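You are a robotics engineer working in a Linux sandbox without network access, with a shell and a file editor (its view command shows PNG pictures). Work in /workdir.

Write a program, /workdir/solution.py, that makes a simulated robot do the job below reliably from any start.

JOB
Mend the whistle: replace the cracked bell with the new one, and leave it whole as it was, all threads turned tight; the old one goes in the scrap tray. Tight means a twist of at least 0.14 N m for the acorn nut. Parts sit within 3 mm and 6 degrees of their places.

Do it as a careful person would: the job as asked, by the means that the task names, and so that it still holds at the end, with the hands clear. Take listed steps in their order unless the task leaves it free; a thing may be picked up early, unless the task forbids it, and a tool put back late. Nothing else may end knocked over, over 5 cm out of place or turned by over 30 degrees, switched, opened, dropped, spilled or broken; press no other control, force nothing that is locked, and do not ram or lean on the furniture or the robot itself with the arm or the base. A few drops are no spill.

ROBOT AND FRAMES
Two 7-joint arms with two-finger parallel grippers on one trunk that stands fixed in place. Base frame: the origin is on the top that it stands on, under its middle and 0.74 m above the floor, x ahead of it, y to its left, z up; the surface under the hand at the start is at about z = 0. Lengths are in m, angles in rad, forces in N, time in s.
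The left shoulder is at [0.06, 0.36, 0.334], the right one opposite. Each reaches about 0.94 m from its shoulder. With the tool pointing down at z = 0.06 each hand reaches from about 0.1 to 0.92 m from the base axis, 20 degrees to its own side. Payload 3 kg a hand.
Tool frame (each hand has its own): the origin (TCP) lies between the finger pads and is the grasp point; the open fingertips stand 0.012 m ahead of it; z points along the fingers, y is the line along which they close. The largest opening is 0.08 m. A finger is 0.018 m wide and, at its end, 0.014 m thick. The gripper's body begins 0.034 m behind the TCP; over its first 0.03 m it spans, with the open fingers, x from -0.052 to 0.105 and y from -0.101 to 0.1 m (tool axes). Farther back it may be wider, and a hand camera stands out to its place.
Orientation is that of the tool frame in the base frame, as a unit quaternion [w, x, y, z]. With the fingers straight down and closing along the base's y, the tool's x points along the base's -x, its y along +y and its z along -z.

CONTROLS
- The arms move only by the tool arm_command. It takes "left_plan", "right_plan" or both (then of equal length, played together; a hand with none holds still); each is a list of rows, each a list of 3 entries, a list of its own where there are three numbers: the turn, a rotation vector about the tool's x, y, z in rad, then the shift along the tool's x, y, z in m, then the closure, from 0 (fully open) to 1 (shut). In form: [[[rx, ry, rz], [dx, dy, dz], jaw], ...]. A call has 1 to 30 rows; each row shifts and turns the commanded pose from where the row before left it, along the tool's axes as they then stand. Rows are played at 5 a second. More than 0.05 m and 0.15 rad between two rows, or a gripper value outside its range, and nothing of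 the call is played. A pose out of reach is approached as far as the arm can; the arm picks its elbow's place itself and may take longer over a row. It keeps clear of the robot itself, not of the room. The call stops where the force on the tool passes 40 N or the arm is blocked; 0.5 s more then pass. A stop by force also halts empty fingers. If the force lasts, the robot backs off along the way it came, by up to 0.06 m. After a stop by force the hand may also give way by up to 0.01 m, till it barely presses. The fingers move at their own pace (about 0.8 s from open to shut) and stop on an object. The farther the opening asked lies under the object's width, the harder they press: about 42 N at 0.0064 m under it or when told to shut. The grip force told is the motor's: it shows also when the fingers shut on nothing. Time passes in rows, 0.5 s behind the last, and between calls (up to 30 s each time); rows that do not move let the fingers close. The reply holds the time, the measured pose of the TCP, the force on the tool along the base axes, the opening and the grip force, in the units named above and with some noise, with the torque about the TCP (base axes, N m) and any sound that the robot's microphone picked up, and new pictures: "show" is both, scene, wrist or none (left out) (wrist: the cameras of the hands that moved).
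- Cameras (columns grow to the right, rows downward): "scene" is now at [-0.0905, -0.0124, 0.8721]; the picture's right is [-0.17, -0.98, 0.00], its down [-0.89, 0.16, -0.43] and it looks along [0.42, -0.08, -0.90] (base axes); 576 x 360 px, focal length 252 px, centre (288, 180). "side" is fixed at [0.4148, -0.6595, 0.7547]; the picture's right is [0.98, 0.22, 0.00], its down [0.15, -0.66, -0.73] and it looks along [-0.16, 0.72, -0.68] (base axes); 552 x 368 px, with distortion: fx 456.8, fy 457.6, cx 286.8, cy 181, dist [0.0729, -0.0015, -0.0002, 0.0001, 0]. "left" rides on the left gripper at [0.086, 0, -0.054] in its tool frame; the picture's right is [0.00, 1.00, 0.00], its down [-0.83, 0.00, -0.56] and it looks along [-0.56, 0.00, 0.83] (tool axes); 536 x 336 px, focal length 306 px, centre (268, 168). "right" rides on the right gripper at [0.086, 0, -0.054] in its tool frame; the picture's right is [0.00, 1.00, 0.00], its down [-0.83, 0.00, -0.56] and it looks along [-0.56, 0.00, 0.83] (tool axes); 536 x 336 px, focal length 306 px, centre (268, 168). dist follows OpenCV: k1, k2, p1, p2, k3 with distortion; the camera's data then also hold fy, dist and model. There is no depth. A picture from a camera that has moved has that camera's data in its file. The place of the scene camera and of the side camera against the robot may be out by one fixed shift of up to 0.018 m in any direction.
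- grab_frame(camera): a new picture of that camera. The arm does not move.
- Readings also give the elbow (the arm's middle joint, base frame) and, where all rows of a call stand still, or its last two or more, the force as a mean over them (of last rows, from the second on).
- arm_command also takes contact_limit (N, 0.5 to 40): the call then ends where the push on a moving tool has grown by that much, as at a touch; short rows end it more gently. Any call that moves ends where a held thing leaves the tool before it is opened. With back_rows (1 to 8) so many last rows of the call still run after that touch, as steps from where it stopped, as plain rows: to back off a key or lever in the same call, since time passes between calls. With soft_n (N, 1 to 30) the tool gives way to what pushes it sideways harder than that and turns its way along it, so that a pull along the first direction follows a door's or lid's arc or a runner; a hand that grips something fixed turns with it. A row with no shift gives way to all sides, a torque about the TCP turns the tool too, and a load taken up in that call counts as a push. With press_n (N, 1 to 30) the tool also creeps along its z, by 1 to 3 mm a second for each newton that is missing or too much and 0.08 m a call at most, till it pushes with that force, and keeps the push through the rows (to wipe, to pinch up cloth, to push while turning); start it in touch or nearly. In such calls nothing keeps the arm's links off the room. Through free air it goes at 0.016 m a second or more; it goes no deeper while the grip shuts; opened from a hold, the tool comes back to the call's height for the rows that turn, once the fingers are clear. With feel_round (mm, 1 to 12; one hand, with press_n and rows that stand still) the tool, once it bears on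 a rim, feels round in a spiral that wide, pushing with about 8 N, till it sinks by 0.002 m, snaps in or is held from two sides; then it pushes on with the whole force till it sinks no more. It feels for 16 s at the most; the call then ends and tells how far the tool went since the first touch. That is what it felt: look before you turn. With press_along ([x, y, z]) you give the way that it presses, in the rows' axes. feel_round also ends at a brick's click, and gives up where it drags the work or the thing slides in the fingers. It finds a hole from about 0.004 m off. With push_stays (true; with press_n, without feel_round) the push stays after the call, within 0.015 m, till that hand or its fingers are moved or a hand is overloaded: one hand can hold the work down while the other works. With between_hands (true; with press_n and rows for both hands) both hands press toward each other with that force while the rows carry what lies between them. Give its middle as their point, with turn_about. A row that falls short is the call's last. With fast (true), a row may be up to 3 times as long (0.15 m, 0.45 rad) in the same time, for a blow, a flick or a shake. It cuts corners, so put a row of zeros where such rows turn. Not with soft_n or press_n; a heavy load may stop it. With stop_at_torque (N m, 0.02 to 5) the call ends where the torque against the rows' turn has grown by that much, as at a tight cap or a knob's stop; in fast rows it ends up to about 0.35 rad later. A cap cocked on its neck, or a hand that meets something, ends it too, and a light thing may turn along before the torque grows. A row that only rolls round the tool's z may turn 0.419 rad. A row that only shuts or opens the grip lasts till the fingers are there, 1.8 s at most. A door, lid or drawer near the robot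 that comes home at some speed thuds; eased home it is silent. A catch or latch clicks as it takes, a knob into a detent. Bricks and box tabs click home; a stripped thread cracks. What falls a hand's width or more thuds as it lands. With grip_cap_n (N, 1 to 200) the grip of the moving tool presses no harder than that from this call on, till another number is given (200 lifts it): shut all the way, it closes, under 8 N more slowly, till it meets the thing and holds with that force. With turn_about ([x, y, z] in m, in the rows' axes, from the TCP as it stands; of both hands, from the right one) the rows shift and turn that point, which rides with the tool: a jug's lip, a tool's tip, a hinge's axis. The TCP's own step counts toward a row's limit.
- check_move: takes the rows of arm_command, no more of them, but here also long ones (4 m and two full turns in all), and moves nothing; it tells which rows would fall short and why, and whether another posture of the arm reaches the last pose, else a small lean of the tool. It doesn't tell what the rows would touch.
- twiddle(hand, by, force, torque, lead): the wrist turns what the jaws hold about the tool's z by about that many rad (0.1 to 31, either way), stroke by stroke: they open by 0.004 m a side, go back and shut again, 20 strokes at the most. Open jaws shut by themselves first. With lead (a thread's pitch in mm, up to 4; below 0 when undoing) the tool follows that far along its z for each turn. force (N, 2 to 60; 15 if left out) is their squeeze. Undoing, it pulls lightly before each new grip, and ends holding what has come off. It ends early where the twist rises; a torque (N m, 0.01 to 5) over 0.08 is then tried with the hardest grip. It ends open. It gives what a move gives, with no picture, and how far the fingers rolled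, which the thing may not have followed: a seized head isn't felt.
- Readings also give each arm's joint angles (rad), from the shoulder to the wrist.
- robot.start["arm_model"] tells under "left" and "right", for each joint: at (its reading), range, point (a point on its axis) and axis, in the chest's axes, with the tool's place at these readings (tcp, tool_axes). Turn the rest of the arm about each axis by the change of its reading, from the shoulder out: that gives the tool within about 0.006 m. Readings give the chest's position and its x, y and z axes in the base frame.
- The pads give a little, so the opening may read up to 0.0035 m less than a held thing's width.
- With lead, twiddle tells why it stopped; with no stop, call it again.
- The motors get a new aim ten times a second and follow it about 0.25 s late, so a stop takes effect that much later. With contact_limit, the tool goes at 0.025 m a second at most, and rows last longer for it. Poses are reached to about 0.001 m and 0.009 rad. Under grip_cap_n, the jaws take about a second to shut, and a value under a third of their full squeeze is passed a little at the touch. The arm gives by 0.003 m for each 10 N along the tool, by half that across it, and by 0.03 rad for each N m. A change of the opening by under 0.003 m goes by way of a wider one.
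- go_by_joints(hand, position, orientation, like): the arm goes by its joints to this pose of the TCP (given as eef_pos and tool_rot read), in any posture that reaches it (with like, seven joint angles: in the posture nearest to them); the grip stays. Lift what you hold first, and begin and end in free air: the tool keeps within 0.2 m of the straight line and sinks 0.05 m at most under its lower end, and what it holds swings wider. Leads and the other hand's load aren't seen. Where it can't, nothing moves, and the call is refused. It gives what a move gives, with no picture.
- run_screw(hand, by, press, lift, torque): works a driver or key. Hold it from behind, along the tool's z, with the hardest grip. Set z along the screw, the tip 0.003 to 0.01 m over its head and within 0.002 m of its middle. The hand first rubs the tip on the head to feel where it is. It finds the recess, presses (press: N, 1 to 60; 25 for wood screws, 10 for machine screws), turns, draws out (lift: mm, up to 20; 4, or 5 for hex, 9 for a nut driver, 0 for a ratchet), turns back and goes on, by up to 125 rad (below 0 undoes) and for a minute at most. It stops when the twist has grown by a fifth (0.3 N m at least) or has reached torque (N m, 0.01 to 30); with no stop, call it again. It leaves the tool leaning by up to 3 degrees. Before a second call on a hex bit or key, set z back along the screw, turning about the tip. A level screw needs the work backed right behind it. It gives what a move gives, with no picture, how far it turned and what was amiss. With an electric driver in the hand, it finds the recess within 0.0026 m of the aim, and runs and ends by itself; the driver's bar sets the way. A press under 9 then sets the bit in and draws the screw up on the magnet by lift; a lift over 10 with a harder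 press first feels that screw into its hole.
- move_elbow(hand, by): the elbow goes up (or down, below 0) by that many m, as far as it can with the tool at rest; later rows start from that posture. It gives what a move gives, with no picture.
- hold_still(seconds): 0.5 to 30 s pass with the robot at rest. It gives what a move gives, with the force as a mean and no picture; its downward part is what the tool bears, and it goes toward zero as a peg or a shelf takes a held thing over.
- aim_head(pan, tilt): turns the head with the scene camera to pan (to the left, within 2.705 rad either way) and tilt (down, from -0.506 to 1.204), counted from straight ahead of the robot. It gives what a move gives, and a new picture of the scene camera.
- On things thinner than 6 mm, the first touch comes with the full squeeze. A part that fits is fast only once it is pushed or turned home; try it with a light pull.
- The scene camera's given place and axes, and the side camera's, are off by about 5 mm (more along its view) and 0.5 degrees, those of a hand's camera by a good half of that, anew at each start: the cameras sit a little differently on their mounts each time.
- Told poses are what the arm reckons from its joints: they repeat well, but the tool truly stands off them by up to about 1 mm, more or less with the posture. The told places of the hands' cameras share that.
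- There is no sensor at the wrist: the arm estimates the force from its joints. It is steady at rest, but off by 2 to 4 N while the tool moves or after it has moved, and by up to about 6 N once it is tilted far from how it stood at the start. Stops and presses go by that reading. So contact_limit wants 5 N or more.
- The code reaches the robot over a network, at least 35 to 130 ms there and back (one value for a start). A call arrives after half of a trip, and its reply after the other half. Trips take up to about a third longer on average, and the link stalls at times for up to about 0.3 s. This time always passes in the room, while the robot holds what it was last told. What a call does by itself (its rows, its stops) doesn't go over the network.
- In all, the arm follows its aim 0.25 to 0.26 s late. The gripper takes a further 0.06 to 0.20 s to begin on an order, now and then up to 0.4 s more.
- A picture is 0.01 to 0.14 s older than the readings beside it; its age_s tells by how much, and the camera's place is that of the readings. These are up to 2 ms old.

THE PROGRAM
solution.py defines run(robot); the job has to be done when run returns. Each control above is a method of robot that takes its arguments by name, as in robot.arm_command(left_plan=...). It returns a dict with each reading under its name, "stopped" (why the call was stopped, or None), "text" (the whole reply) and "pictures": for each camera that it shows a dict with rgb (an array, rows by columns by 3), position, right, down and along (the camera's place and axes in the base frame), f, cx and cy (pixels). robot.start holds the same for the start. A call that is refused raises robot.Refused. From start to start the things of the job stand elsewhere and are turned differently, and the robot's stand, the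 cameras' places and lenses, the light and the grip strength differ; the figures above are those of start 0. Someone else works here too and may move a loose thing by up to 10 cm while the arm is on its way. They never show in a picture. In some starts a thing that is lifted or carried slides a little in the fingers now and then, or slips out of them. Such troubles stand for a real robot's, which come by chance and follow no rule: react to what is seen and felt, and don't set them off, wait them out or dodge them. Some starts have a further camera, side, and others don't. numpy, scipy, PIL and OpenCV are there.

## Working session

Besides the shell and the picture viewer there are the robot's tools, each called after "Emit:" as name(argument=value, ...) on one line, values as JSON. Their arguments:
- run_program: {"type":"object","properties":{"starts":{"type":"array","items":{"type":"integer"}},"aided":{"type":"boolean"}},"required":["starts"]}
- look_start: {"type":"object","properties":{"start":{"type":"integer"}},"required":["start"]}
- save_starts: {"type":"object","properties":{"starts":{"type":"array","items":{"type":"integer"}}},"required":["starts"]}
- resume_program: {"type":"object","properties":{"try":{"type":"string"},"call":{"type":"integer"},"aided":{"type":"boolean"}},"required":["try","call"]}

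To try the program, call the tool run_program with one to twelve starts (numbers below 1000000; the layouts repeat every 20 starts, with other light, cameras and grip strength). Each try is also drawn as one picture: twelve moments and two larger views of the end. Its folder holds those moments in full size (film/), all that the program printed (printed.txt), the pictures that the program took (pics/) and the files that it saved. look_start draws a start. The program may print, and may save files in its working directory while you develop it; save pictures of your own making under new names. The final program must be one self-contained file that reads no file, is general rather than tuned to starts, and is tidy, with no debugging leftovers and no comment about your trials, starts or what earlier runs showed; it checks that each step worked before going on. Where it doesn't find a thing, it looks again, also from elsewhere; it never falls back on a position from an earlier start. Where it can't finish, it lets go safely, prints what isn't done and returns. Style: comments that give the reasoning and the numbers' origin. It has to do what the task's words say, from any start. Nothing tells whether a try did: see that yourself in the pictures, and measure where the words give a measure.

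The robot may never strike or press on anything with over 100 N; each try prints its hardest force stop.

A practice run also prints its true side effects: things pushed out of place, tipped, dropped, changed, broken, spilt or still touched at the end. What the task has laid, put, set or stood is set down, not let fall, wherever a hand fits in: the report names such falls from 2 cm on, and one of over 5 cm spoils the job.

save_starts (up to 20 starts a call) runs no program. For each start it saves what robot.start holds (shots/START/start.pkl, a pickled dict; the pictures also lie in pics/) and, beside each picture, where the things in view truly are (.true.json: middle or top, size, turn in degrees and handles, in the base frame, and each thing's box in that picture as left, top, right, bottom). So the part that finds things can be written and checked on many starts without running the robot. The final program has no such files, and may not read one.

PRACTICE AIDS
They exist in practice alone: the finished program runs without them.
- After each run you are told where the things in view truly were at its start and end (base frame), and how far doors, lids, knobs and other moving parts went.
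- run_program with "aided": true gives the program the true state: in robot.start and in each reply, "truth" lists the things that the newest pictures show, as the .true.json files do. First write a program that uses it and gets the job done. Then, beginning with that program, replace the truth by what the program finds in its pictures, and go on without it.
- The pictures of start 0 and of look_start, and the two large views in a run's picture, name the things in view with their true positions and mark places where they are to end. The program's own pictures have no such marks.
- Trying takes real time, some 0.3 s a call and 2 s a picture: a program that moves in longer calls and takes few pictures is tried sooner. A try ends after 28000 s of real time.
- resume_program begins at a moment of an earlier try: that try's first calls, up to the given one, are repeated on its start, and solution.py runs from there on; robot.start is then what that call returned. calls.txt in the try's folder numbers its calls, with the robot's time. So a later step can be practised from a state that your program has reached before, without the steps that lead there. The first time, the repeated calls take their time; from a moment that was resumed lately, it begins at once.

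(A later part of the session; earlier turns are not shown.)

```bash
cd /workdir && wc -l src/*.py && cat src/a_vision.py
```

```text
  442 src/a_vision.py
  226 src/b_hand.py
  907 src/c_job.py
  170 src/v0.py
 1745 total
"""Mend the whistle: swap its cracked bell for the new one.

The whistle is a stack on an upright stem: bell, lock collar, acorn nut. The
nut is unscrewed and laid aside with the collar, the cracked bell is stood in
the scrap tray, and the stack is built again with the new bell.

Everything is found in the pictures of the hand cameras, by fitting the things'
outlines to the edges in them. Sizes are those of the things themselves, as
measured in close pictures from several sides. Lengths are in m and angles in
rad, but the profiles are in mm.
"""
from collections import namedtuple
from contextlib import suppress
from functools import lru_cache
from operator import itemgetter

import cv2
import numpy as np
from scipy.spatial.transform import Rotation

EYE = np.eye(3)
UP = EYE[2]
DOWN = np.diag([-1.0, 1.0, -1.0])  # the tool's axes with the fingers straight down

Pose = namedtuple('Pose', 'pos rot')
# A pose that the hand might take round something of that width, what it is meant for,
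# and further poses that must be open to the hand as well.
Option = namedtuple('Option', 'cost tool width purpose later', defaults=[None, ()])
first = itemgetter(0)


# ------------------------------------------------------------------ geometry

def turn(vector):
    return Rotation.from_rotvec(vector).as_matrix()


def rotvec(rot):
    return Rotation.from_matrix(rot).as_rotvec()


def unit(vectors):
    return vectors / np.linalg.norm(vectors, axis=-1, keepdims=True)


def facing(yaw, lean=0.0):
    """The tool pointing down, turned about the vertical and leant toward its camera."""
    return turn(UP * yaw) @ turn([0, lean, 0]) @ DOWN


def yaw_of(rot):
    """How far the tool is turned about the vertical, by the line along which its fingers close."""
    return np.arctan2(-rot[0, 1], rot[1, 1])


def tilt(rot):
    """The angle between a frame's z and the vertical."""
    return np.arccos(np.clip(rot[2, 2], -1, 1))


def between(a, b):
    """The angle between two frames."""
    return np.linalg.norm(rotvec(a.T @ b))


def righting(axis, lean=0.0):
    """The least turn that makes an axis point up, or lean by so much."""
    about = unit(np.cross(axis, UP) + [0, 1e-9, 0])
    return turn(about * (np.arccos(np.clip(axis[2], -1, 1)) - lean))


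def attitudes(leans, step):
    """Frames whose z leans by each of these angles, in directions about `step` apart."""
    return [turn(UP * heading) @ turn([0, lean, 0]) for lean in leans
            for heading in np.linspace(0, 2 * np.pi, 1 + int(2 * np.pi * np.sin(lean) / step), endpoint=False)]


def apart(a, b):
    """The distance of two points as seen from above."""
    return np.linalg.norm((a - b)[..., :2], axis=-1)


def span(half, step):
    """Values from -half to half, zero among them."""
    return np.arange(-round(half / step), round(half / step) + 1) * step


def grid(*axes):
    return np.stack(np.meshgrid(*axes, indexing='ij'), -1).reshape(-1, len(axes))


def level_shifts(half, step):
    return grid(span(half, step), span(half, step), [0.0])


def ring(radius, height, count):
    angles = np.linspace(0, 2 * np.pi, count, endpoint=False)
    return np.c_[radius * np.cos(angles), radius * np.sin(angles), np.full(count, height)]


def block(low, high, gap):
    """Points on the faces of a box."""
    points = grid(*(np.linspace(a, b, int((b - a) / gap) + 2) for a, b in zip(low, high)))
    return points[np.any((points == low) | (points == high), axis=1)]


def placed(points, pose):
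    return pose.pos + points @ pose.rot.T


# -------------------------------------------------------------------- shapes

class Turned:
    """A lathe-turned solid, given by the corners (radius, height) of its profile.

    A corner marked 'edge' shows as a line even inside the silhouette. One marked
    'blank' only hides things: the real shape is not round there, or never seen.
    """
    CELL = 0.0002  # the grain of the section that sight lines are tested against

    def __init__(self, *profile):
        self.corners = np.array([corner[:2] for corner in profile], float) / 1000
        self.marks = [corner[2] if len(corner) > 2 else None for corner in profile]
        self.radius, self.height = self.corners.max(0)
        cells = np.round(self.corners / self.CELL).astype(np.int32) + [0, 2]
        section = np.zeros(cells.max(0)[::-1] + 3, np.uint8)
        cv2.fillPoly(section, [cells], 1)
        # Shrunk by a cell, so that no surface hides itself.
        self.section = cv2.erode(section, np.ones((3, 3), np.uint8)) > 0
        self.surface = np.vstack([ring(r, z, 1 + int(2 * np.pi * r / 0.001))
                                  for a, b in zip(self.corners, self.corners[1:])
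                                  for r, z in np.linspace(a, b, 2 + int(np.linalg.norm(b - a) / 0.001))])

    def reach(self, way):
        """How far it extends from its foot in a direction, given in its own axes."""
        return np.max(self.corners @ [np.hypot(way[0], way[1]), way[2]])

    def outline(self, eye, gap):
        """Points about `gap` apart on the edges seen from `eye`, and their tangents."""
        radii, heights = self.corners.T
        sides = np.diff(self.corners, axis=0)
        bearing = np.arctan2(eye[1], eye[0])
        # Side k faces the eye where swing[k] * cos(angle - bearing) > level[k].
        swing = sides[:, 1] * np.hypot(eye[0], eye[1])
        level = sides[:, 1] * radii[:-1] - sides[:, 0] * (heights[:-1] - eye[2])
        points, tangents = [], []
        for k in range(1, len(radii) - 1):
            if self.marks[k] == 'blank':
                continue
            a = np.linspace(0, 2 * np.pi, max(16, int(2 * np.pi * radii[k] / gap)), endpoint=False)
            below, above = (swing[j] * np.cos(a - bearing) > level[j] for j in (k - 1, k))
            a = a[below | above if self.marks[k] == 'edge' else below ^ above]
            points.append(np.c_[radii[k] * np.cos(a), radii[k] * np.sin(a), np.full(len(a), heights[k])])
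            tangents.append(np.c_[-np.sin(a), np.cos(a), 0 * a])
            if abs(level[k]) < abs(swing[k]) and self.marks[k + 1] != 'blank':
                n = max(1, int(np.linalg.norm(sides[k]) / gap))
                r, z = (self.corners[k] + np.outer((np.arange(n) + 0.5) / n, sides[k])).T
                for a in bearing + np.arccos(level[k] / swing[k]) * np.array([-1, 1]):
                    points.append(np.c_[r * np.cos(a), r * np.sin(a), z])
                    tangents.append(np.tile(unit(sides[k][[0, 0, 1]] * [np.cos(a), np.sin(a), 1]), (n, 1)))
        return np.vstack(points), np.vstack(tangents)

    def hides(self, points, eye):
        """Which of the points lie behind this solid."""
        way = unit(eye - points)
        size = np.hypot(self.radius, self.height / 2)
        nearest = np.sum((UP * self.height / 2 - points) * way, 1)
        start = np.maximum(nearest - size, 0.0003)
        steps = start[:, None] + np.outer(np.maximum(nearest + size - start, 0), np.linspace(0, 1, 48) ** 1.5)
        x, y, z = np.moveaxis(points[:, None] + steps[..., None] * way[:, None], -1, 0) / self.CELL
        rows = np.clip(np.round(z) + 2, 0, self.section.shape[0] - 1).astype(int)
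        columns = np.minimum(np.round(np.hypot(x, y)), self.section.shape[1] - 1).astype(int)
        return self.section[rows, columns].any(1)


class Frame:
    """A rectangle as seen from above. It may slope up along its x, or be sunk inside a rim."""
    height = 0.0

    def __init__(self, half_x, half_y, corner=0.0, slope=0.0, depth=0.0):
        self.half, self.corner, self.slope = np.array([half_x, half_y]), corner, slope
        self.plane = np.array([[1, 0, slope], [0, 1, 0]])
        flat = grid(span(half_x, 0.001), span(half_y, 0.001))
        self.surface = flat @ self.plane - np.outer(np.all(np.abs(flat) < self.half - 0.006, axis=1), UP * depth)

    def outline(self, eye, gap):
        """Points on the four sides without the rounded corners, and their tangents."""
        points, tangents = [], []
        for along, across in ((0, 1), (1, 0)):
            steps = span(self.half[along] - self.corner, 3 * gap)
            for side in (-1, 1):
                points.append(np.outer(steps, self.plane[along]) + side * self.half[across] * self.plane[across])
                tangents.append(np.tile(unit(self.plane[along]), (len(steps), 1)))
        return np.vstack(points), np.vstack(tangents)

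    def hides(self, points, eye):
        """Which of the points lie behind the rectangle."""
        over, eye_over = (p[..., 2] - self.slope * p[..., 0] for p in (points, eye))
        cuts = points + (eye - points) * (over / (over - eye_over))[:, None]
        return (over * np.sign(eye_over) < -0.001) & np.all(np.abs(cuts[:, :2]) < self.half, axis=1)

    def beyond(self, pose, point):
        """How far a point lies outside the rectangle (below 0: inside)."""
        return np.max(np.abs((point - pose.pos) @ pose.rot)[..., :2] - self.half, axis=-1)


BODY = Turned((0, 0), (47.7, 0), (47.7, 11.5), (44.5, 13.5), (13, 13.5, 'blank'), (13, 52, 'blank'),
              (21, 66, 'blank'), (21, 70), (6.8, 70, 'edge'), (6.8, 128, 'edge'), (4, 128),
              (4, 150.4, 'edge'), (0, 150.4))
BELL = Turned((19, 0), (20.9, 0), (20.9, 50), (19.8, 53, 'edge'), (4.1, 54, 'edge'),
              (4.1, 50, 'blank'), (19, 50, 'blank'))
COLLAR = Turned((5.2, 0), (12, 0), (12, 8, 'edge'), (11.4, 9), (5.2, 9, 'edge'), (5.2, 0))
NUT = Turned((0, 0), (10.9, 0), (10.9, 9.3), (8.5, 10.5), (9.2, 15), (8.4, 20), (5.9, 25),
             (3.1, 28.5), (1, 30), (0, 30))
CROWN = np.vstack([ring(radius, BELL.height, 120) for radius in np.arange(0, 0.02, 0.001)])  # a bell's flat top
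LEVER = ring(0.043, 0.065, 72)  # where the knob of the whistle's lever may be
BOARD_TOP, TRAY_FLOOR, TRAY_RIM, LEAFLET_MIDDLE = 0.009, 0.013, 0.037, 0.133  # heights over the table
WALL = 0.37  # how far there is room behind the board's middle; the wall is a cm farther
BOARD = Frame(0.100, 0.240)
TRAY = Frame(0.065, 0.055, corner=0.012, depth=TRAY_RIM - TRAY_FLOOR)
LEAFLET = Frame(0.096, 0.210, slope=LEAFLET_MIDDLE / 0.096)


class Terrain:
    """The height of things over the table, as a map seen from above."""
    CELL = 0.002
    CORNER, SIZE = np.array([-0.3, -0.9]), np.array([600, 900])

    def __init__(self, points):
        self.maps = {0: np.zeros(self.SIZE, np.float32)}
        np.maximum.at(self.maps[0], self.cells(points), points[:, 2])

    def cells(self, points):
        cells = np.clip((points[..., :2] - self.CORNER) / self.CELL, 0, self.SIZE - 1).astype(int)
        return cells[..., 0], cells[..., 1]

    def height(self, points, margin=0):
        """The greatest height within a margin round each point."""
        if margin not in self.maps:
            width = 2 * round(margin / self.CELL) + 1
            self.maps[margin] = cv2.dilate(self.maps[0], cv2.getStructuringElement(cv2.MORPH_ELLIPSE, (width, width)))
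        return self.maps[margin][self.cells(points)]

    def under(self, points):
        """The points, brought down on what lies under them."""
        return points * [1, 1, 0] + UP * self.height(points)[..., None]


# -------------------------------------------------------------------- vision
# A model is a list of (shape, height of its foot on the model's axis).

class View:
    """A hand camera's picture, with that hand's fingers in it."""
    # Pad and finger as boxes in the tool's axes, y counted from the pad's face.
    FINGER = np.array([[[-0.011, 0.0005, -0.013], [0.011, 0.019, 0.014]],
                       [[-0.013, 0.005, -0.060], [0.013, 0.034, -0.004]]])

    def __init__(self, picture, tool, opening, mount):
        self.tool, self.opening = tool, opening
        axes = np.array([picture[key] for key in ('right', 'down', 'along')], float).T
        self.told = Pose(np.array(picture['position'], float), Rotation.from_matrix(axes).as_matrix())
        self.remount(mount)
        focal = np.array([picture['f'], picture.get('fy') or picture['f']], float)
        self.focal, self.centre = focal, np.array([picture['cx'], picture['cy']]) - 0.5
        rgb = np.ascontiguousarray(picture['rgb'])
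        if picture.get('dist') is not None:
            lens = np.array([[focal[0], 0, self.centre[0]], [0, focal[1], self.centre[1]], [0, 0, 1]])
            rgb = cv2.undistort(rgb, lens, np.array(picture['dist'], float))
        # Colour counts for more than brightness, since shadows make edges too.
        lab = cv2.cvtColor(rgb.astype(np.float32) / 255, cv2.COLOR_RGB2Lab) * np.float32([1, 1.5, 1.5])
        self.lab = cv2.GaussianBlur(lab, (0, 0), 0.7)
        # The edge direction at each pixel as a doubled angle: of size 1 on a clear edge,
        # and near 0 where the slope is under 1.5 a pixel, the grain of the picture.
        dx, dy = (cv2.Sobel(self.lab, cv2.CV_32F, k, 1 - k) / 8 for k in (1, 0))
        xx, yy, xy = (cv2.GaussianBlur(np.sum(a * b, 2), (0, 0), 1.0) for a, b in ((dx, dx), (dy, dy), (dx, dy)))
        self.direction = (xx - yy + 2j * xy) / (xx + yy + 1.5 ** 2)

    def remount(self, mount):
        """Correct the camera's told pose by a shift and a turn in its own axes."""
        self.mount = mount
        self.eye = self.told.pos + self.told.rot @ mount[:3]
        self.axes = self.told.rot @ turn(mount[3:])

    def project(self, points):
        seen = (points - self.eye) @ self.axes
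        return seen[..., :2] / np.maximum(seen[..., 2:], 1e-3) * self.focal + self.centre

    def inside(self, pixels):
        return np.all((pixels > 2) & (pixels < np.array(self.lab.shape[1::-1]) - 3), axis=-1)

    def behind_fingers(self, points):
        start = (self.eye - self.tool.pos) @ self.tool.rot
        way = (points - self.eye) @ self.tool.rot + 1e-12
        hidden = np.zeros(len(points), bool)
        for mirror in np.array([[1, 1, 1], [1, -1, 1]]):
            for box in self.FINGER + [0, self.opening / 2, 0]:
                cuts = (box[:, None] - start * mirror) / (way * mirror)
                hidden |= cuts.min(0).max(1) < np.minimum(cuts.max(0).min(1), 1)
        return hidden

    def unhidden(self, points, things):
        """Which points no thing (model, pose) stands in front of."""
        clear = np.ones(len(points), bool)
        for model, (pos, rot) in things:
            for shape, foot in model:
                base = pos + rot[:, 2] * foot
                clear[clear] = ~shape.hides((points[clear] - base) @ rot, (self.eye - base) @ rot)
        return clear

    def shows(self, points, others):
        return self.inside(self.project(points)) & ~self.behind_fingers(points) & self.unhidden(points, others)

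    def colours(self, points):
        """Lightness (0 to 100) and redness (0 on grey, 50 and more on red) at the points' pixels."""
        pixels = np.float32(self.project(points))[None]
        lightness, redness, _ = cv2.remap(self.lab, pixels, None, cv2.INTER_LINEAR)[0].T
        return lightness, redness / 1.5

    def crown_evidence(self, pose, others):
        """Above 0 if a bell's top is at the end where the pose has it, below 0 if at the other.

        Both ends have the same outline, but only the top shows a dark hole amid bright brass.
        """
        evidence = 0
        for height, sign in ((BELL.height, 1), (0, -1)):
            hole, brass = (placed(ring(radius, height, 12), pose) for radius in (0.001, 0.009))
            if sign * unit(self.eye - hole[0]) @ pose.rot[:, 2] > 0.25 and self.shows(brass, others).all():
                dark, bright = self.colours(hole)[0].min(), np.quantile(self.colours(brass)[0], 0.2)
                evidence += sign * (1 if dark < 0.6 * bright else -1)
        return evidence

    def outline(self, model, pose, others=()):
        """The model's visible edge points, their normals in the picture, and their share of all."""
        eye = (self.eye - pose.pos) @ pose.rot
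        points, tangents = [], []
        for shape, foot in model:
            gap = 2.5 * np.linalg.norm(eye - UP * (foot + shape.height / 2)) / self.focal[0]  # 2.5 px
            found = shape.outline(eye - UP * foot, gap)
            points.append(pose.pos + (found[0] + UP * foot) @ pose.rot.T)
            tangents.append(found[1] @ pose.rot.T)
        points, tangents = np.vstack(points), np.vstack(tangents)
        front = self.unhidden(points, [(model, pose)])
        points, tangents = points[front], tangents[front]
        seen = self.shows(points, others)
        points, tangents = points[seen], tangents[seen]
        along = unit(self.project(points + 1e-4 * tangents) - self.project(points) + 1e-12)
        return points, along[:, ::-1] * [1, -1], len(points) / max(len(seen), 1)

    def scan(self, model, pose, shifts, others=()):
        """How well the picture's edges run along the outline at each shift: 1 at best, 0 by chance."""
        points, normals, share = self.outline(model, pose, others)
        if len(points) < 12:
            return np.zeros(len(shifts))
        few = slice(None, None, len(points) // 120 + 1)
        pixels = self.project(points[few] + shifts[:, None])
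        inside = self.inside(pixels)
        columns, rows = np.moveaxis(np.round(pixels * inside[..., None]).astype(int), -1, 0)
        # Less its mean, the pattern gives nothing for a straight line, however well that matches one side.
        pattern = (normals[few] @ [1, -1j]) ** 2
        pattern = (pattern - pattern.mean()) / (pattern.std() + 0.01)
        agreement = (self.direction[rows, columns] * pattern).real
        return np.mean(agreement * inside, 1) * min(1, share / 0.6)  # a scrap of outline fits anywhere

    def edges(self, pixels, normals, reach):
        """The offset along each normal to the likeliest edge within reach, and its weight (0 to 1)."""
        steps = np.arange(-reach - 1, reach + 1.1, 0.5)
        across = pixels[:, None] + steps[:, None] * normals[:, None]
        along = normals[:, None, ::-1] * [1, -1]
        line = np.mean([cv2.remap(self.lab, np.float32(across + k * along), None, cv2.INTER_LINEAR,
                                  borderMode=cv2.BORDER_REPLICATE) for k in (-1, 0, 1)], axis=0)
        slope = np.linalg.norm(line[:, 2:] - line[:, :-2], axis=2)
        before, here, after, steps = slope[:, :-2], slope[:, 1:-1], slope[:, 2:], steps[2:-2]
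        merit = ((here >= before) & (here > after)) * np.sqrt(here) * np.exp(-0.5 * (steps / reach) ** 2)
        best = np.arange(len(pixels)), merit.argmax(1)
        vertex = 0.25 * (before - after)[best] / np.minimum((before + after - 2 * here)[best], -1e-6)
        strength = here[best] * (merit[best] > 0)
        return np.clip(steps[best[1]] + vertex, -reach, reach), strength ** 2 / (strength ** 2 + 2.5 ** 2)


# How far a fit may shift a thing along its own x, y, z and turn it about them; 0 holds that fixed.
STANDING = (0.005, 0.005, 0, 0, 0, 0)
STANDING_TURNED = (0.005, 0.005, 0, 0, 0, 0.1)
LEANING = (0.005, 0.005, 0, 0.002, 0.002, 0)
RISING = (0, 0.0005, 0.003, 0, 0, 0)
FREE = (0.003, 0.003, 0.003, 0.1, 0.1, 0)
FIXED = (0, 0, 0, 0, 0, 0)
MOUNT = (0.003, 0.003, 0.003, 0.006, 0.006, 0.006)  # the stated error of a hand camera's mount


def fit(views, model, pose, slack, others=(), mount_slack=FIXED, reaches=(4, 3, 2, 2, 2)):
    """Pull the outline onto the pictures' edges by robust least squares.

    Returns the pose, and the share of the outline that then lies within a pixel of an edge.
    With mount_slack the views' common mount is fitted too.
    """
    slack = np.r_[slack, mount_slack]
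    free = np.flatnonzero(slack)
    change, mount = np.zeros(12), views[0].mount

    def apply(view, change):
        view.remount(mount + change[6:])
        return Pose(pose.pos + pose.rot @ change[:3], pose.rot @ turn(change[3:6]))

    for reach in reaches:
        slopes, found, shares = [], [], []
        for view in views:
            now = apply(view, change)
            points, normals, share = view.outline(model, now, others)
            if len(points) < 8:
                return pose, 0.0
            pixels, own = view.project(points), (points - now.pos) @ now.rot
            columns = []
            for k in free:
                pos, rot = apply(view, change + 1e-5 * np.eye(12)[k])
                columns.append(np.sum((view.project(pos + own @ rot.T) - pixels) * normals, 1) / 1e-5)
            slopes.append(np.transpose(columns))
            found.append(view.edges(pixels, normals, reach))
            shares.append(share)
        slopes, (offsets, weights) = np.vstack(slopes), np.hstack(found)
        step, prior = np.zeros(len(free)), 1 / slack[free] ** 2
        for scale in np.geomspace(reach, max(0.5, reach / 5), 5):
            # Neighbouring points err alike, so four of them count as one.
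            w = weights / (1 + ((offsets - slopes @ step) / scale) ** 2) ** 2 / 4
            step = np.linalg.solve(slopes.T * w @ slopes + np.diag(prior),
                                   slopes.T @ (w * offsets) - prior * change[free])
        change[free] += step
    quality = np.mean(weights * (np.abs(offsets - slopes @ step) < 1)) * min(1, np.mean(shares) / 0.4)
    return [apply(view, change) for view in views][0], float(quality)


def best_scan(view, model, poses, shifts, others=()):
    """The best of the poses, each tried at every shift: (score, pose)."""
    tried = []
    for pose in poses:
        scores = view.scan(model, pose, shifts, others)
        tried.append((scores.max(), Pose(pose.pos + shifts[scores.argmax()], pose.rot)))
    return max(tried, key=first)


def locate(view, model, poses, shifts, slack, others=()):
    """Scan, then fit: (pose, quality)."""
    return fit([view], model, best_scan(view, model, poses, shifts, others)[1], slack, others)
```

```bash
cd /workdir && cat dev/reg.py && cat dev/vw.py && cat mk.sh && ls dev runs | head -150
```

```text
import sys;sys.path.insert(0,'/workdir/dev')
from vw import *
import multiprocessing as mp
cv2.setNumThreads(1)
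def go(f):
    L=pickle.load(open(f,'rb'));e=next(e for e in L if 'state' in e);j=mkjob(e);W=j.whistle
    ls=[x for x in L if x['tag']=='lookouts'];T={}
    for x in L[:10]:T.update(truth(x))
    j.board=j.tray=j.leaflet=None;j.new.pose=None
    j.lookouts=lambda:iter([view(ls[0])]);j.find_whistle();o='W %s'%((j.whistle.pos-W.pos)[:2]*1e3).round()
    j.whistle=W;j.see_table(view(ls[1]))
    for k,n in(('board','whistle board'),('tray','scrap tray'),('leaflet','leaflet')):
        p=getattr(j,k);o+=' %s %s'%(k[0],p and ((p.pos-T[n]['centre'])[:2]*1e3).round())
    return f.split('/')[-2][9:]+' '+o+' old l %s'%((e['state']['leaflet'][0]-T['leaflet']['centre'])[:2]*1e3).round()
with mp.Pool(2) as p: print('\n'.join(p.map(go,sorted(glob.glob('/workdir/runs/04[348]*/log.pkl')),1)))
import sys;sys.path[:0]=['/workdir/dev','/workdir']
import glob,pickle,cv2,numpy as np
from final import *
np.set_printoptions(precision=2,suppress=True,linewidth=200)
def load(d): return pickle.load(open(sorted(glob.glob(f'/workdir/runs/*{d}/log.pkl'))[-1],'rb'))
def view(e,m=None): return View(e['pic'],Pose(e['pos'],e['rot']),e['width'],e['mount'] if m is None else m)
def draw(e,things=(),box=None,sc=3):
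    v=view(e);x0,y0,x1,y1=box or (0,0,536,336)
    im=cv2.resize(e['pic']['rgb'][y0:y1,x0:x1,::-1].copy(),None,fx=sc,fy=sc,interpolation=cv2.INTER_CUBIC if sc>1 else cv2.INTER_AREA)
    for k,(m,p) in enumerate(things):
        for q in v.project(v.outline(m,p,[t for j,t in enumerate(things) if j!=k])[0]): cv2.circle(im,tuple(np.round(((q-[x0,y0]+0.5)*sc-0.5)*16).astype(int)),12,(255,0,255) if k==0 else (255,255,0),-1,cv2.LINE_AA,4)
    return im
def sheet(ims,cols=4,out='/tmp/a.png'):
    h=max(i.shape[0] for i in ims);w=max(i.shape[1] for i in ims);ims=[np.pad(i,((0,h-i.shape[0]+2),(0,w-i.shape[1]+2),(0,0))) for i in ims]
    while len(ims)%cols: ims.append(ims[0]*0)
    cv2.imwrite(out,np.vstack([np.hstack(ims[i:i+cols]) for i in range(0,len(ims),cols)]))
def truth(e): return {t['name']:t for t in e['truth'] if 'centre' in t}
if __name__=='__main__':
    L=load(sys.argv[1]);sc=float(sys.argv[2]);ims=[]
    for k in sys.argv[3:]:
        im=draw(L[int(k)],sc=sc);cv2.putText(im,'#%s %s'%(k,L[int(k)]['tag']),(3,12),0,.45,(0,255,255),1);ims.append(im)
    sheet(ims,min(len(ims),max(1,int(1700/536/sc))))
def mkjob(e,hand=None):
    import final
    class R:
        start={h+k:v for h in('left','right') for k,v in(('_tool_rot',[0,0,1,0]),('_eef_pos',[.5,0,.3]),('_grip_width',.021))}
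    j=Job(R());s=e['state'];j.hand=j.hands[(hand or e['hand'])=='left']
    for k in('whistle','board','tray','leaflet'): setattr(j,k,s[k] and Pose(*s[k]))
    j.lever=s['lever'];N={p.name:p for p in j.parts};j.stack=[N[n] for n in s['stack']]
    for n,p in s['parts'].items(): N[n].pose=p and Pose(*p)
    return j
#!/bin/bash
cd /workdir; cat src/a_vision.py src/b_hand.py src/c_job.py > final.py; cat final.py "$@" > solution.py; python3 -m pyflakes final.py 2>/dev/null; python3 -c "import ast;ast.parse(open('solution.py').read())"
dev:
aided.py
base.py
e2.sh
ev.sh
inh.py
log.py
mc.py
probe.py
prof.py
prof2.py
reg.py
sight.py
sight2.py
sub.py
sum.py
surv.py
touch.py
touch2.py
vw.py
x.py
y.py

runs:
002_start0
003_start0
004_start0
005_start0
006_start0
007_start0
008_start0
009_start0
010_start0
010_start1
011_start0
012_start0
013_start12
013_start2
013_start3
013_start9
014_start3
015_start2
015_start24
015_start25
015_start26
015_start27
015_start9
016_start2
017_start2
018_start2
019_start3
019_start8
019_start9
020_start0
020_start2
021_start1
021_start3
021_start4
021_start5
021_start6
021_start8
022_start5
023_start5
024_start5
025_start3
026_start0
026_start10
026_start11
026_start13
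026_start14
026_start15
026_start16
026_start2
026_start7
026_start9
027_start2
027_start9
028_start0
029_start0
030_start0
031_start1
031_start4
032_start0
033_start0
034_start13
035_start6
036_start6
037_start1
037_start12
037_start4
037_start7
038_start6
039_start1
039_start12
039_start4
039_start7
040_start7
041_start1
041_start12
041_start7
042_start12
042_start7
042_start9
043_start100
043_start101
043_start102
043_start103
043_start104
043_start105
043_start106
043_start107
043_start108
043_start109
044_start110
044_start111
044_start112
044_start113
045_start110
046_start110
047_start111
048_start130
048_start131
048_start133
048_start134
048_start135
048_start136
048_start137
048_start138
```

```bash
cd /workdir && cat src/b_hand.py
```

```text
# ---------------------------------------------------------------------- arms

TRAVEL = 0.245  # TCP height at which a carried bell passes 2 cm over the whistle
TOUCH = 7       # N; the force reading strays by up to 4 N while the arm moves
HOLD = 22       # N; ample for parts of under 200 g, and light enough to let go cleanly
HARDEST = 200   # N; lifts the cap on the grip
WRIST = 0.21    # how far the wrist's joints lie behind the TCP
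GAP = 0.014     # by which the fingers open wider than a part: several times the error of seeing it


class Trouble(Exception):
    """A step has not worked; it may be tried again."""


class NoWay(Trouble):
    """No pose of the hand for a step is both clear and within reach."""


def travel_height(*rots):
    """The TCP height for crossing the board: a leaning hand hangs lower by up to its half width."""
    return TRAVEL + 0.11 * max(np.sin(tilt(rot @ DOWN)) for rot in rots)


class Hand:
    """One arm. Rows count from the commanded pose, so that is kept here as `aim`."""

    def __init__(self, robot, name):
        self.robot, self.name = robot, name
        self.side = 1 if name == 'left' else -1
        self.shoulder = np.array([0.06, 0.36 * self.side, 0.334])
        self.middle = -0.8 * self.side  # the yaw that comes naturally when it reaches across to the board
        # A place ahead of its own base and well over the leaflet, from which all ways are open.
        self.gate = np.array([0.43, 0.42 * self.side, 0.40])
        self.reading = robot.start
        self.aim = self.pose
        self.closure = 0.0
        self.mount = None  # the camera's correction, once it has been measured
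        self.load = None   # the part in the fingers
        self.hold = None   # its pose in the tool's axes

    @property
    def pose(self):
        quaternion = np.roll(self.reading[self.name + '_tool_rot'], -1)
        return Pose(np.array(self.reading[self.name + '_eef_pos']), Rotation.from_quat(quaternion).as_matrix())

    @property
    def yaw(self):
        return yaw_of(self.aim.rot)

    @property
    def opening(self):
        return self.reading[self.name + '_grip_width']

    @property
    def load_pose(self):
        pos, rot = self.pose
        return Pose(pos + rot @ self.hold.pos, rot @ self.hold.rot)

    @load_pose.setter
    def load_pose(self, pose):
        pos, rot = self.pose
        self.hold = Pose(rot.T @ (pose.pos - pos), rot.T @ pose.rot)

    @property
    def holds_straight(self):
        """Whether the held part stands in line with the fingers, as it must to go on the stem."""
        return tilt(DOWN @ self.hold.rot) < 0.25

    def within_range(self, yaw, place):
        """The yaw, give or take whole turns, that is nearest to the middle of the wrist's range there."""
        x, y, _ = place - self.shoulder
        middle = np.arctan2(y, x) - np.pi / 4 * self.side
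        return middle + (yaw - middle + np.pi) % (2 * np.pi) - np.pi

    def effort(self, yaw, place):
        """The cost of a yaw, for choosing among poses."""
        return 0.2 * abs(self.within_range(yaw, place) - self.middle / 2)

    def rows(self, poses):
        return [[rotvec(a.rot.T @ b.rot).tolist(), (a.rot.T @ (b.pos - a.pos)).tolist(), self.closure]
                for a, b in zip([self.aim, *poses], poses)]

    def reaches(self, poses):
        try:
            return self.robot.check_move(**{self.name + '_plan': self.rows(poses)})['text'].startswith('every')
        except self.robot.Refused:
            return False

    def follow(self, poses, **options):
        """Play one row for each pose. Returns why the arm stopped early, or None."""
        for k in range(0, len(poses), 30):
            piece = poses[k:k + 30]
            self.reading = self.robot.arm_command(**{self.name + '_plan': self.rows(piece)}, **options)
            stopped = self.reading['stopped']
            self.aim = self.pose if stopped else piece[-1]
            if self.load and self.opening < 0.015:  # no part is under 18 mm across, the stem is 14 at most
                part, self.load = self.load, None
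                part.lose(self.pose.pos)
                raise Trouble(f'the {part.name} slipped out of the fingers')
            if stopped:
                return stopped
        return None

    def move(self, pos, rot=None, step=0.03, **options):
        """Go in a straight line. Returns why the arm stopped early, or None."""
        start, goal = self.aim, Pose(pos, self.aim.rot if rot is None else rot)
        swing = rotvec(start.rot.T @ goal.rot)
        n = int(max(np.linalg.norm(goal.pos - start.pos) / step, np.linalg.norm(swing) / 0.14)) + 1
        return self.follow([Pose(start.pos + (goal.pos - start.pos) * k / n, start.rot @ turn(swing * k / n))
                            for k in range(1, n + 1)], **options)

    def go(self, pos, rot=None, within=0.003, **options):
        """Move and make sure of arriving: the arm can fall short without a stop."""
        rot = self.aim.rot if rot is None else rot
        for _ in range(3):
            stopped = self.move(pos, rot, **options)
            miss, twist = np.linalg.norm(self.pose.pos - pos), between(self.pose.rot, rot)
            if not stopped and miss < within and twist < max(0.008, 10 * within):
                return
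            self.aim = self.pose  # so the next move adds just what is missing
            if stopped and 'contact_limit' not in options:
                break
        if miss > 0.003 or twist > 0.05:
            raise Trouble(f'the {self.name} hand stopped {miss * 1000:.0f} mm short of its aim')
        self.aim = Pose(pos, rot)

    def settle(self, pos, rot=None):
        self.go(pos, rot, within=0.0004)

    def way(self, goal):
        """The poses on the way to another: up clear of everything, across, and straight down."""
        pos, rot = self.aim
        if apart(pos, goal.pos) < 0.02 and between(rot, goal.rot) < 0.2:
            return [goal]
        height = travel_height(rot, goal.rot)
        poses = [Pose(np.r_[pos[:2], height], rot)] if pos[2] < height - 0.002 else []
        start, over = [self.aim, *poses][-1], Pose(np.r_[goal.pos[:2], max(height, goal.pos[2])], goal.rot)
        # A wide swing goes by stages, since the short way round may pass the wrist's stop.
        yaws = [self.within_range(yaw_of(pose.rot), pose.pos) for pose in (start, over)]
        count = int(abs(yaws[1] - yaws[0]) / 2) + 2
        stages = zip(np.linspace(start.pos, over.pos, count), map(facing, np.linspace(*yaws, count)))
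        poses += [Pose(*stage) for stage in stages][1:-1] + [over]
        return poses + [goal] * bool(goal.pos[2] < height)

    def travel(self, pos, rot):
        for pose in self.way(Pose(pos, rot)):
            if pose.pos[2] < TRAVEL - 0.04:
                self.go(*pose, contact_limit=TOUCH + 3)
            else:
                self.go(*pose)

    def take_posture(self, pose, first_joint, third_joint):
        """Go by the joints, to a posture with the elbow up. The two arms read alike when mirrored."""
        with suppress(self.robot.Refused):
            quaternion = np.roll(Rotation.from_matrix(pose.rot).as_quat(), 1)
            self.reading = self.robot.go_by_joints(
                hand=self.name, position=pose.pos.tolist(), orientation=quaternion.tolist(),
                like=[first_joint, 0, third_joint, 1.85, 0, 1.25, 0])
        self.aim = self.pose

    def go_to_gate(self):
        with suppress(self.robot.Refused):  # the elbow drifts to the side over many rows
            self.reading = self.robot.move_elbow(hand=self.name, by=0.3)
        self.aim = self.pose
        try:
            self.travel(self.gate, DOWN)
        except Trouble:
            # Rows cannot turn back a wrist that has flipped over. A move by the joints
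            # can, but it swings wide, so it is made high up and well off the wall.
            x, y, z = self.pose.pos - WRIST * (self.pose.rot[:, 2] + UP)
            self.take_posture(Pose(np.array([np.clip(x, 0.28, 0.33), y, max(z, 0.4)]), DOWN), 0.8, 0)
            self.travel(self.gate, DOWN)

    def park(self):
        """Stretch out to the side, so that the elbow too is out of the other arm's way."""
        self.go_to_gate()
        self.go(np.array([0.30, 0.88 * self.side, 0.40]), facing(self.side), step=0.04)
        # With the upper arm upright, the first and third joints turn against each other
        # while the hand stays put. That brings the shoulder's narrow side round to the board.
        self.take_posture(self.aim, 0.8, -1.95)

    def unpark(self):
        self.take_posture(self.aim, -1.15, 0)
        self.go_to_gate()

    def open(self, width=0.08):
        self.load = None
        self.closure = float(max(0, 1 - width / 0.08))
        self.follow([self.aim])

    def shut(self, force):
        self.closure = 1.0
        self.follow([self.aim], grip_cap_n=force)

    def look(self):
        """A picture after a row of rest, since pictures are older than their readings."""
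        self.follow([self.aim], show='wrist')
        mount = np.zeros(6) if self.mount is None else self.mount
        return View(self.reading['pictures'][self.name], self.pose, self.opening, mount)

    def screw(self, axis, angle, sink=0.0, step=0.3, **options):
        """Turn clockwise about an upright axis while going down by `sink`."""
        if tilt(self.aim.rot @ DOWN) > 1e-6 or apart(self.aim.pos, axis) > 1e-6:
            step = min(step, 0.14)  # only a pure roll may take longer rows
        n = int(abs(angle) / step) + 1
        pos, rot = self.aim
        turns = [(turn(-UP * angle * k / n), sink * k / n) for k in range(1, n + 1)]
        return self.follow([Pose(axis + by @ (pos - axis) - UP * down, by @ rot) for by, down in turns], **options)


@lru_cache(maxsize=None)
def hand_points(width):
    """Points on the hand in the tool's axes, and on the space that its fingers sweep to close on that width."""
    outer = (width + GAP) / 2
    finger = np.vstack([block((-0.009, 0, -0.012), (0.009, outer + 0.016, 0.012), 0.004),
                        block((-0.011, outer, -0.034), (0.011, outer + 0.028, -0.012), 0.006)])
    # Within the stated bounds the hand is slim. These sizes, with 2 mm to spare, are from
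    # touching the table with it at many leans and from pictures of it.
    palm = block((-0.019, -0.103, -0.150), (0.019, 0.103, -0.033), 0.008)
    back = block((-0.054, -0.019, -0.085), (-0.019, 0.019, -0.044), 0.008)
    camera = block((-0.014, -0.014, -0.026), (0.014, 0.014, 0.0), 0.008) @ turn([0, 0.594, 0]) + [0.086, 0, -0.055]
    rod = block((0.019, -0.008, -0.100), (0.080, 0.008, -0.070), 0.008)
    wrist = [ring(0.047 if z < 0.15 else 0.08, -z, 36) for z in np.arange(0.098, 0.3, 0.013)]
    return np.vstack([finger, finger * [1, -1, 1], palm, back, camera, rod, *wrist])
```

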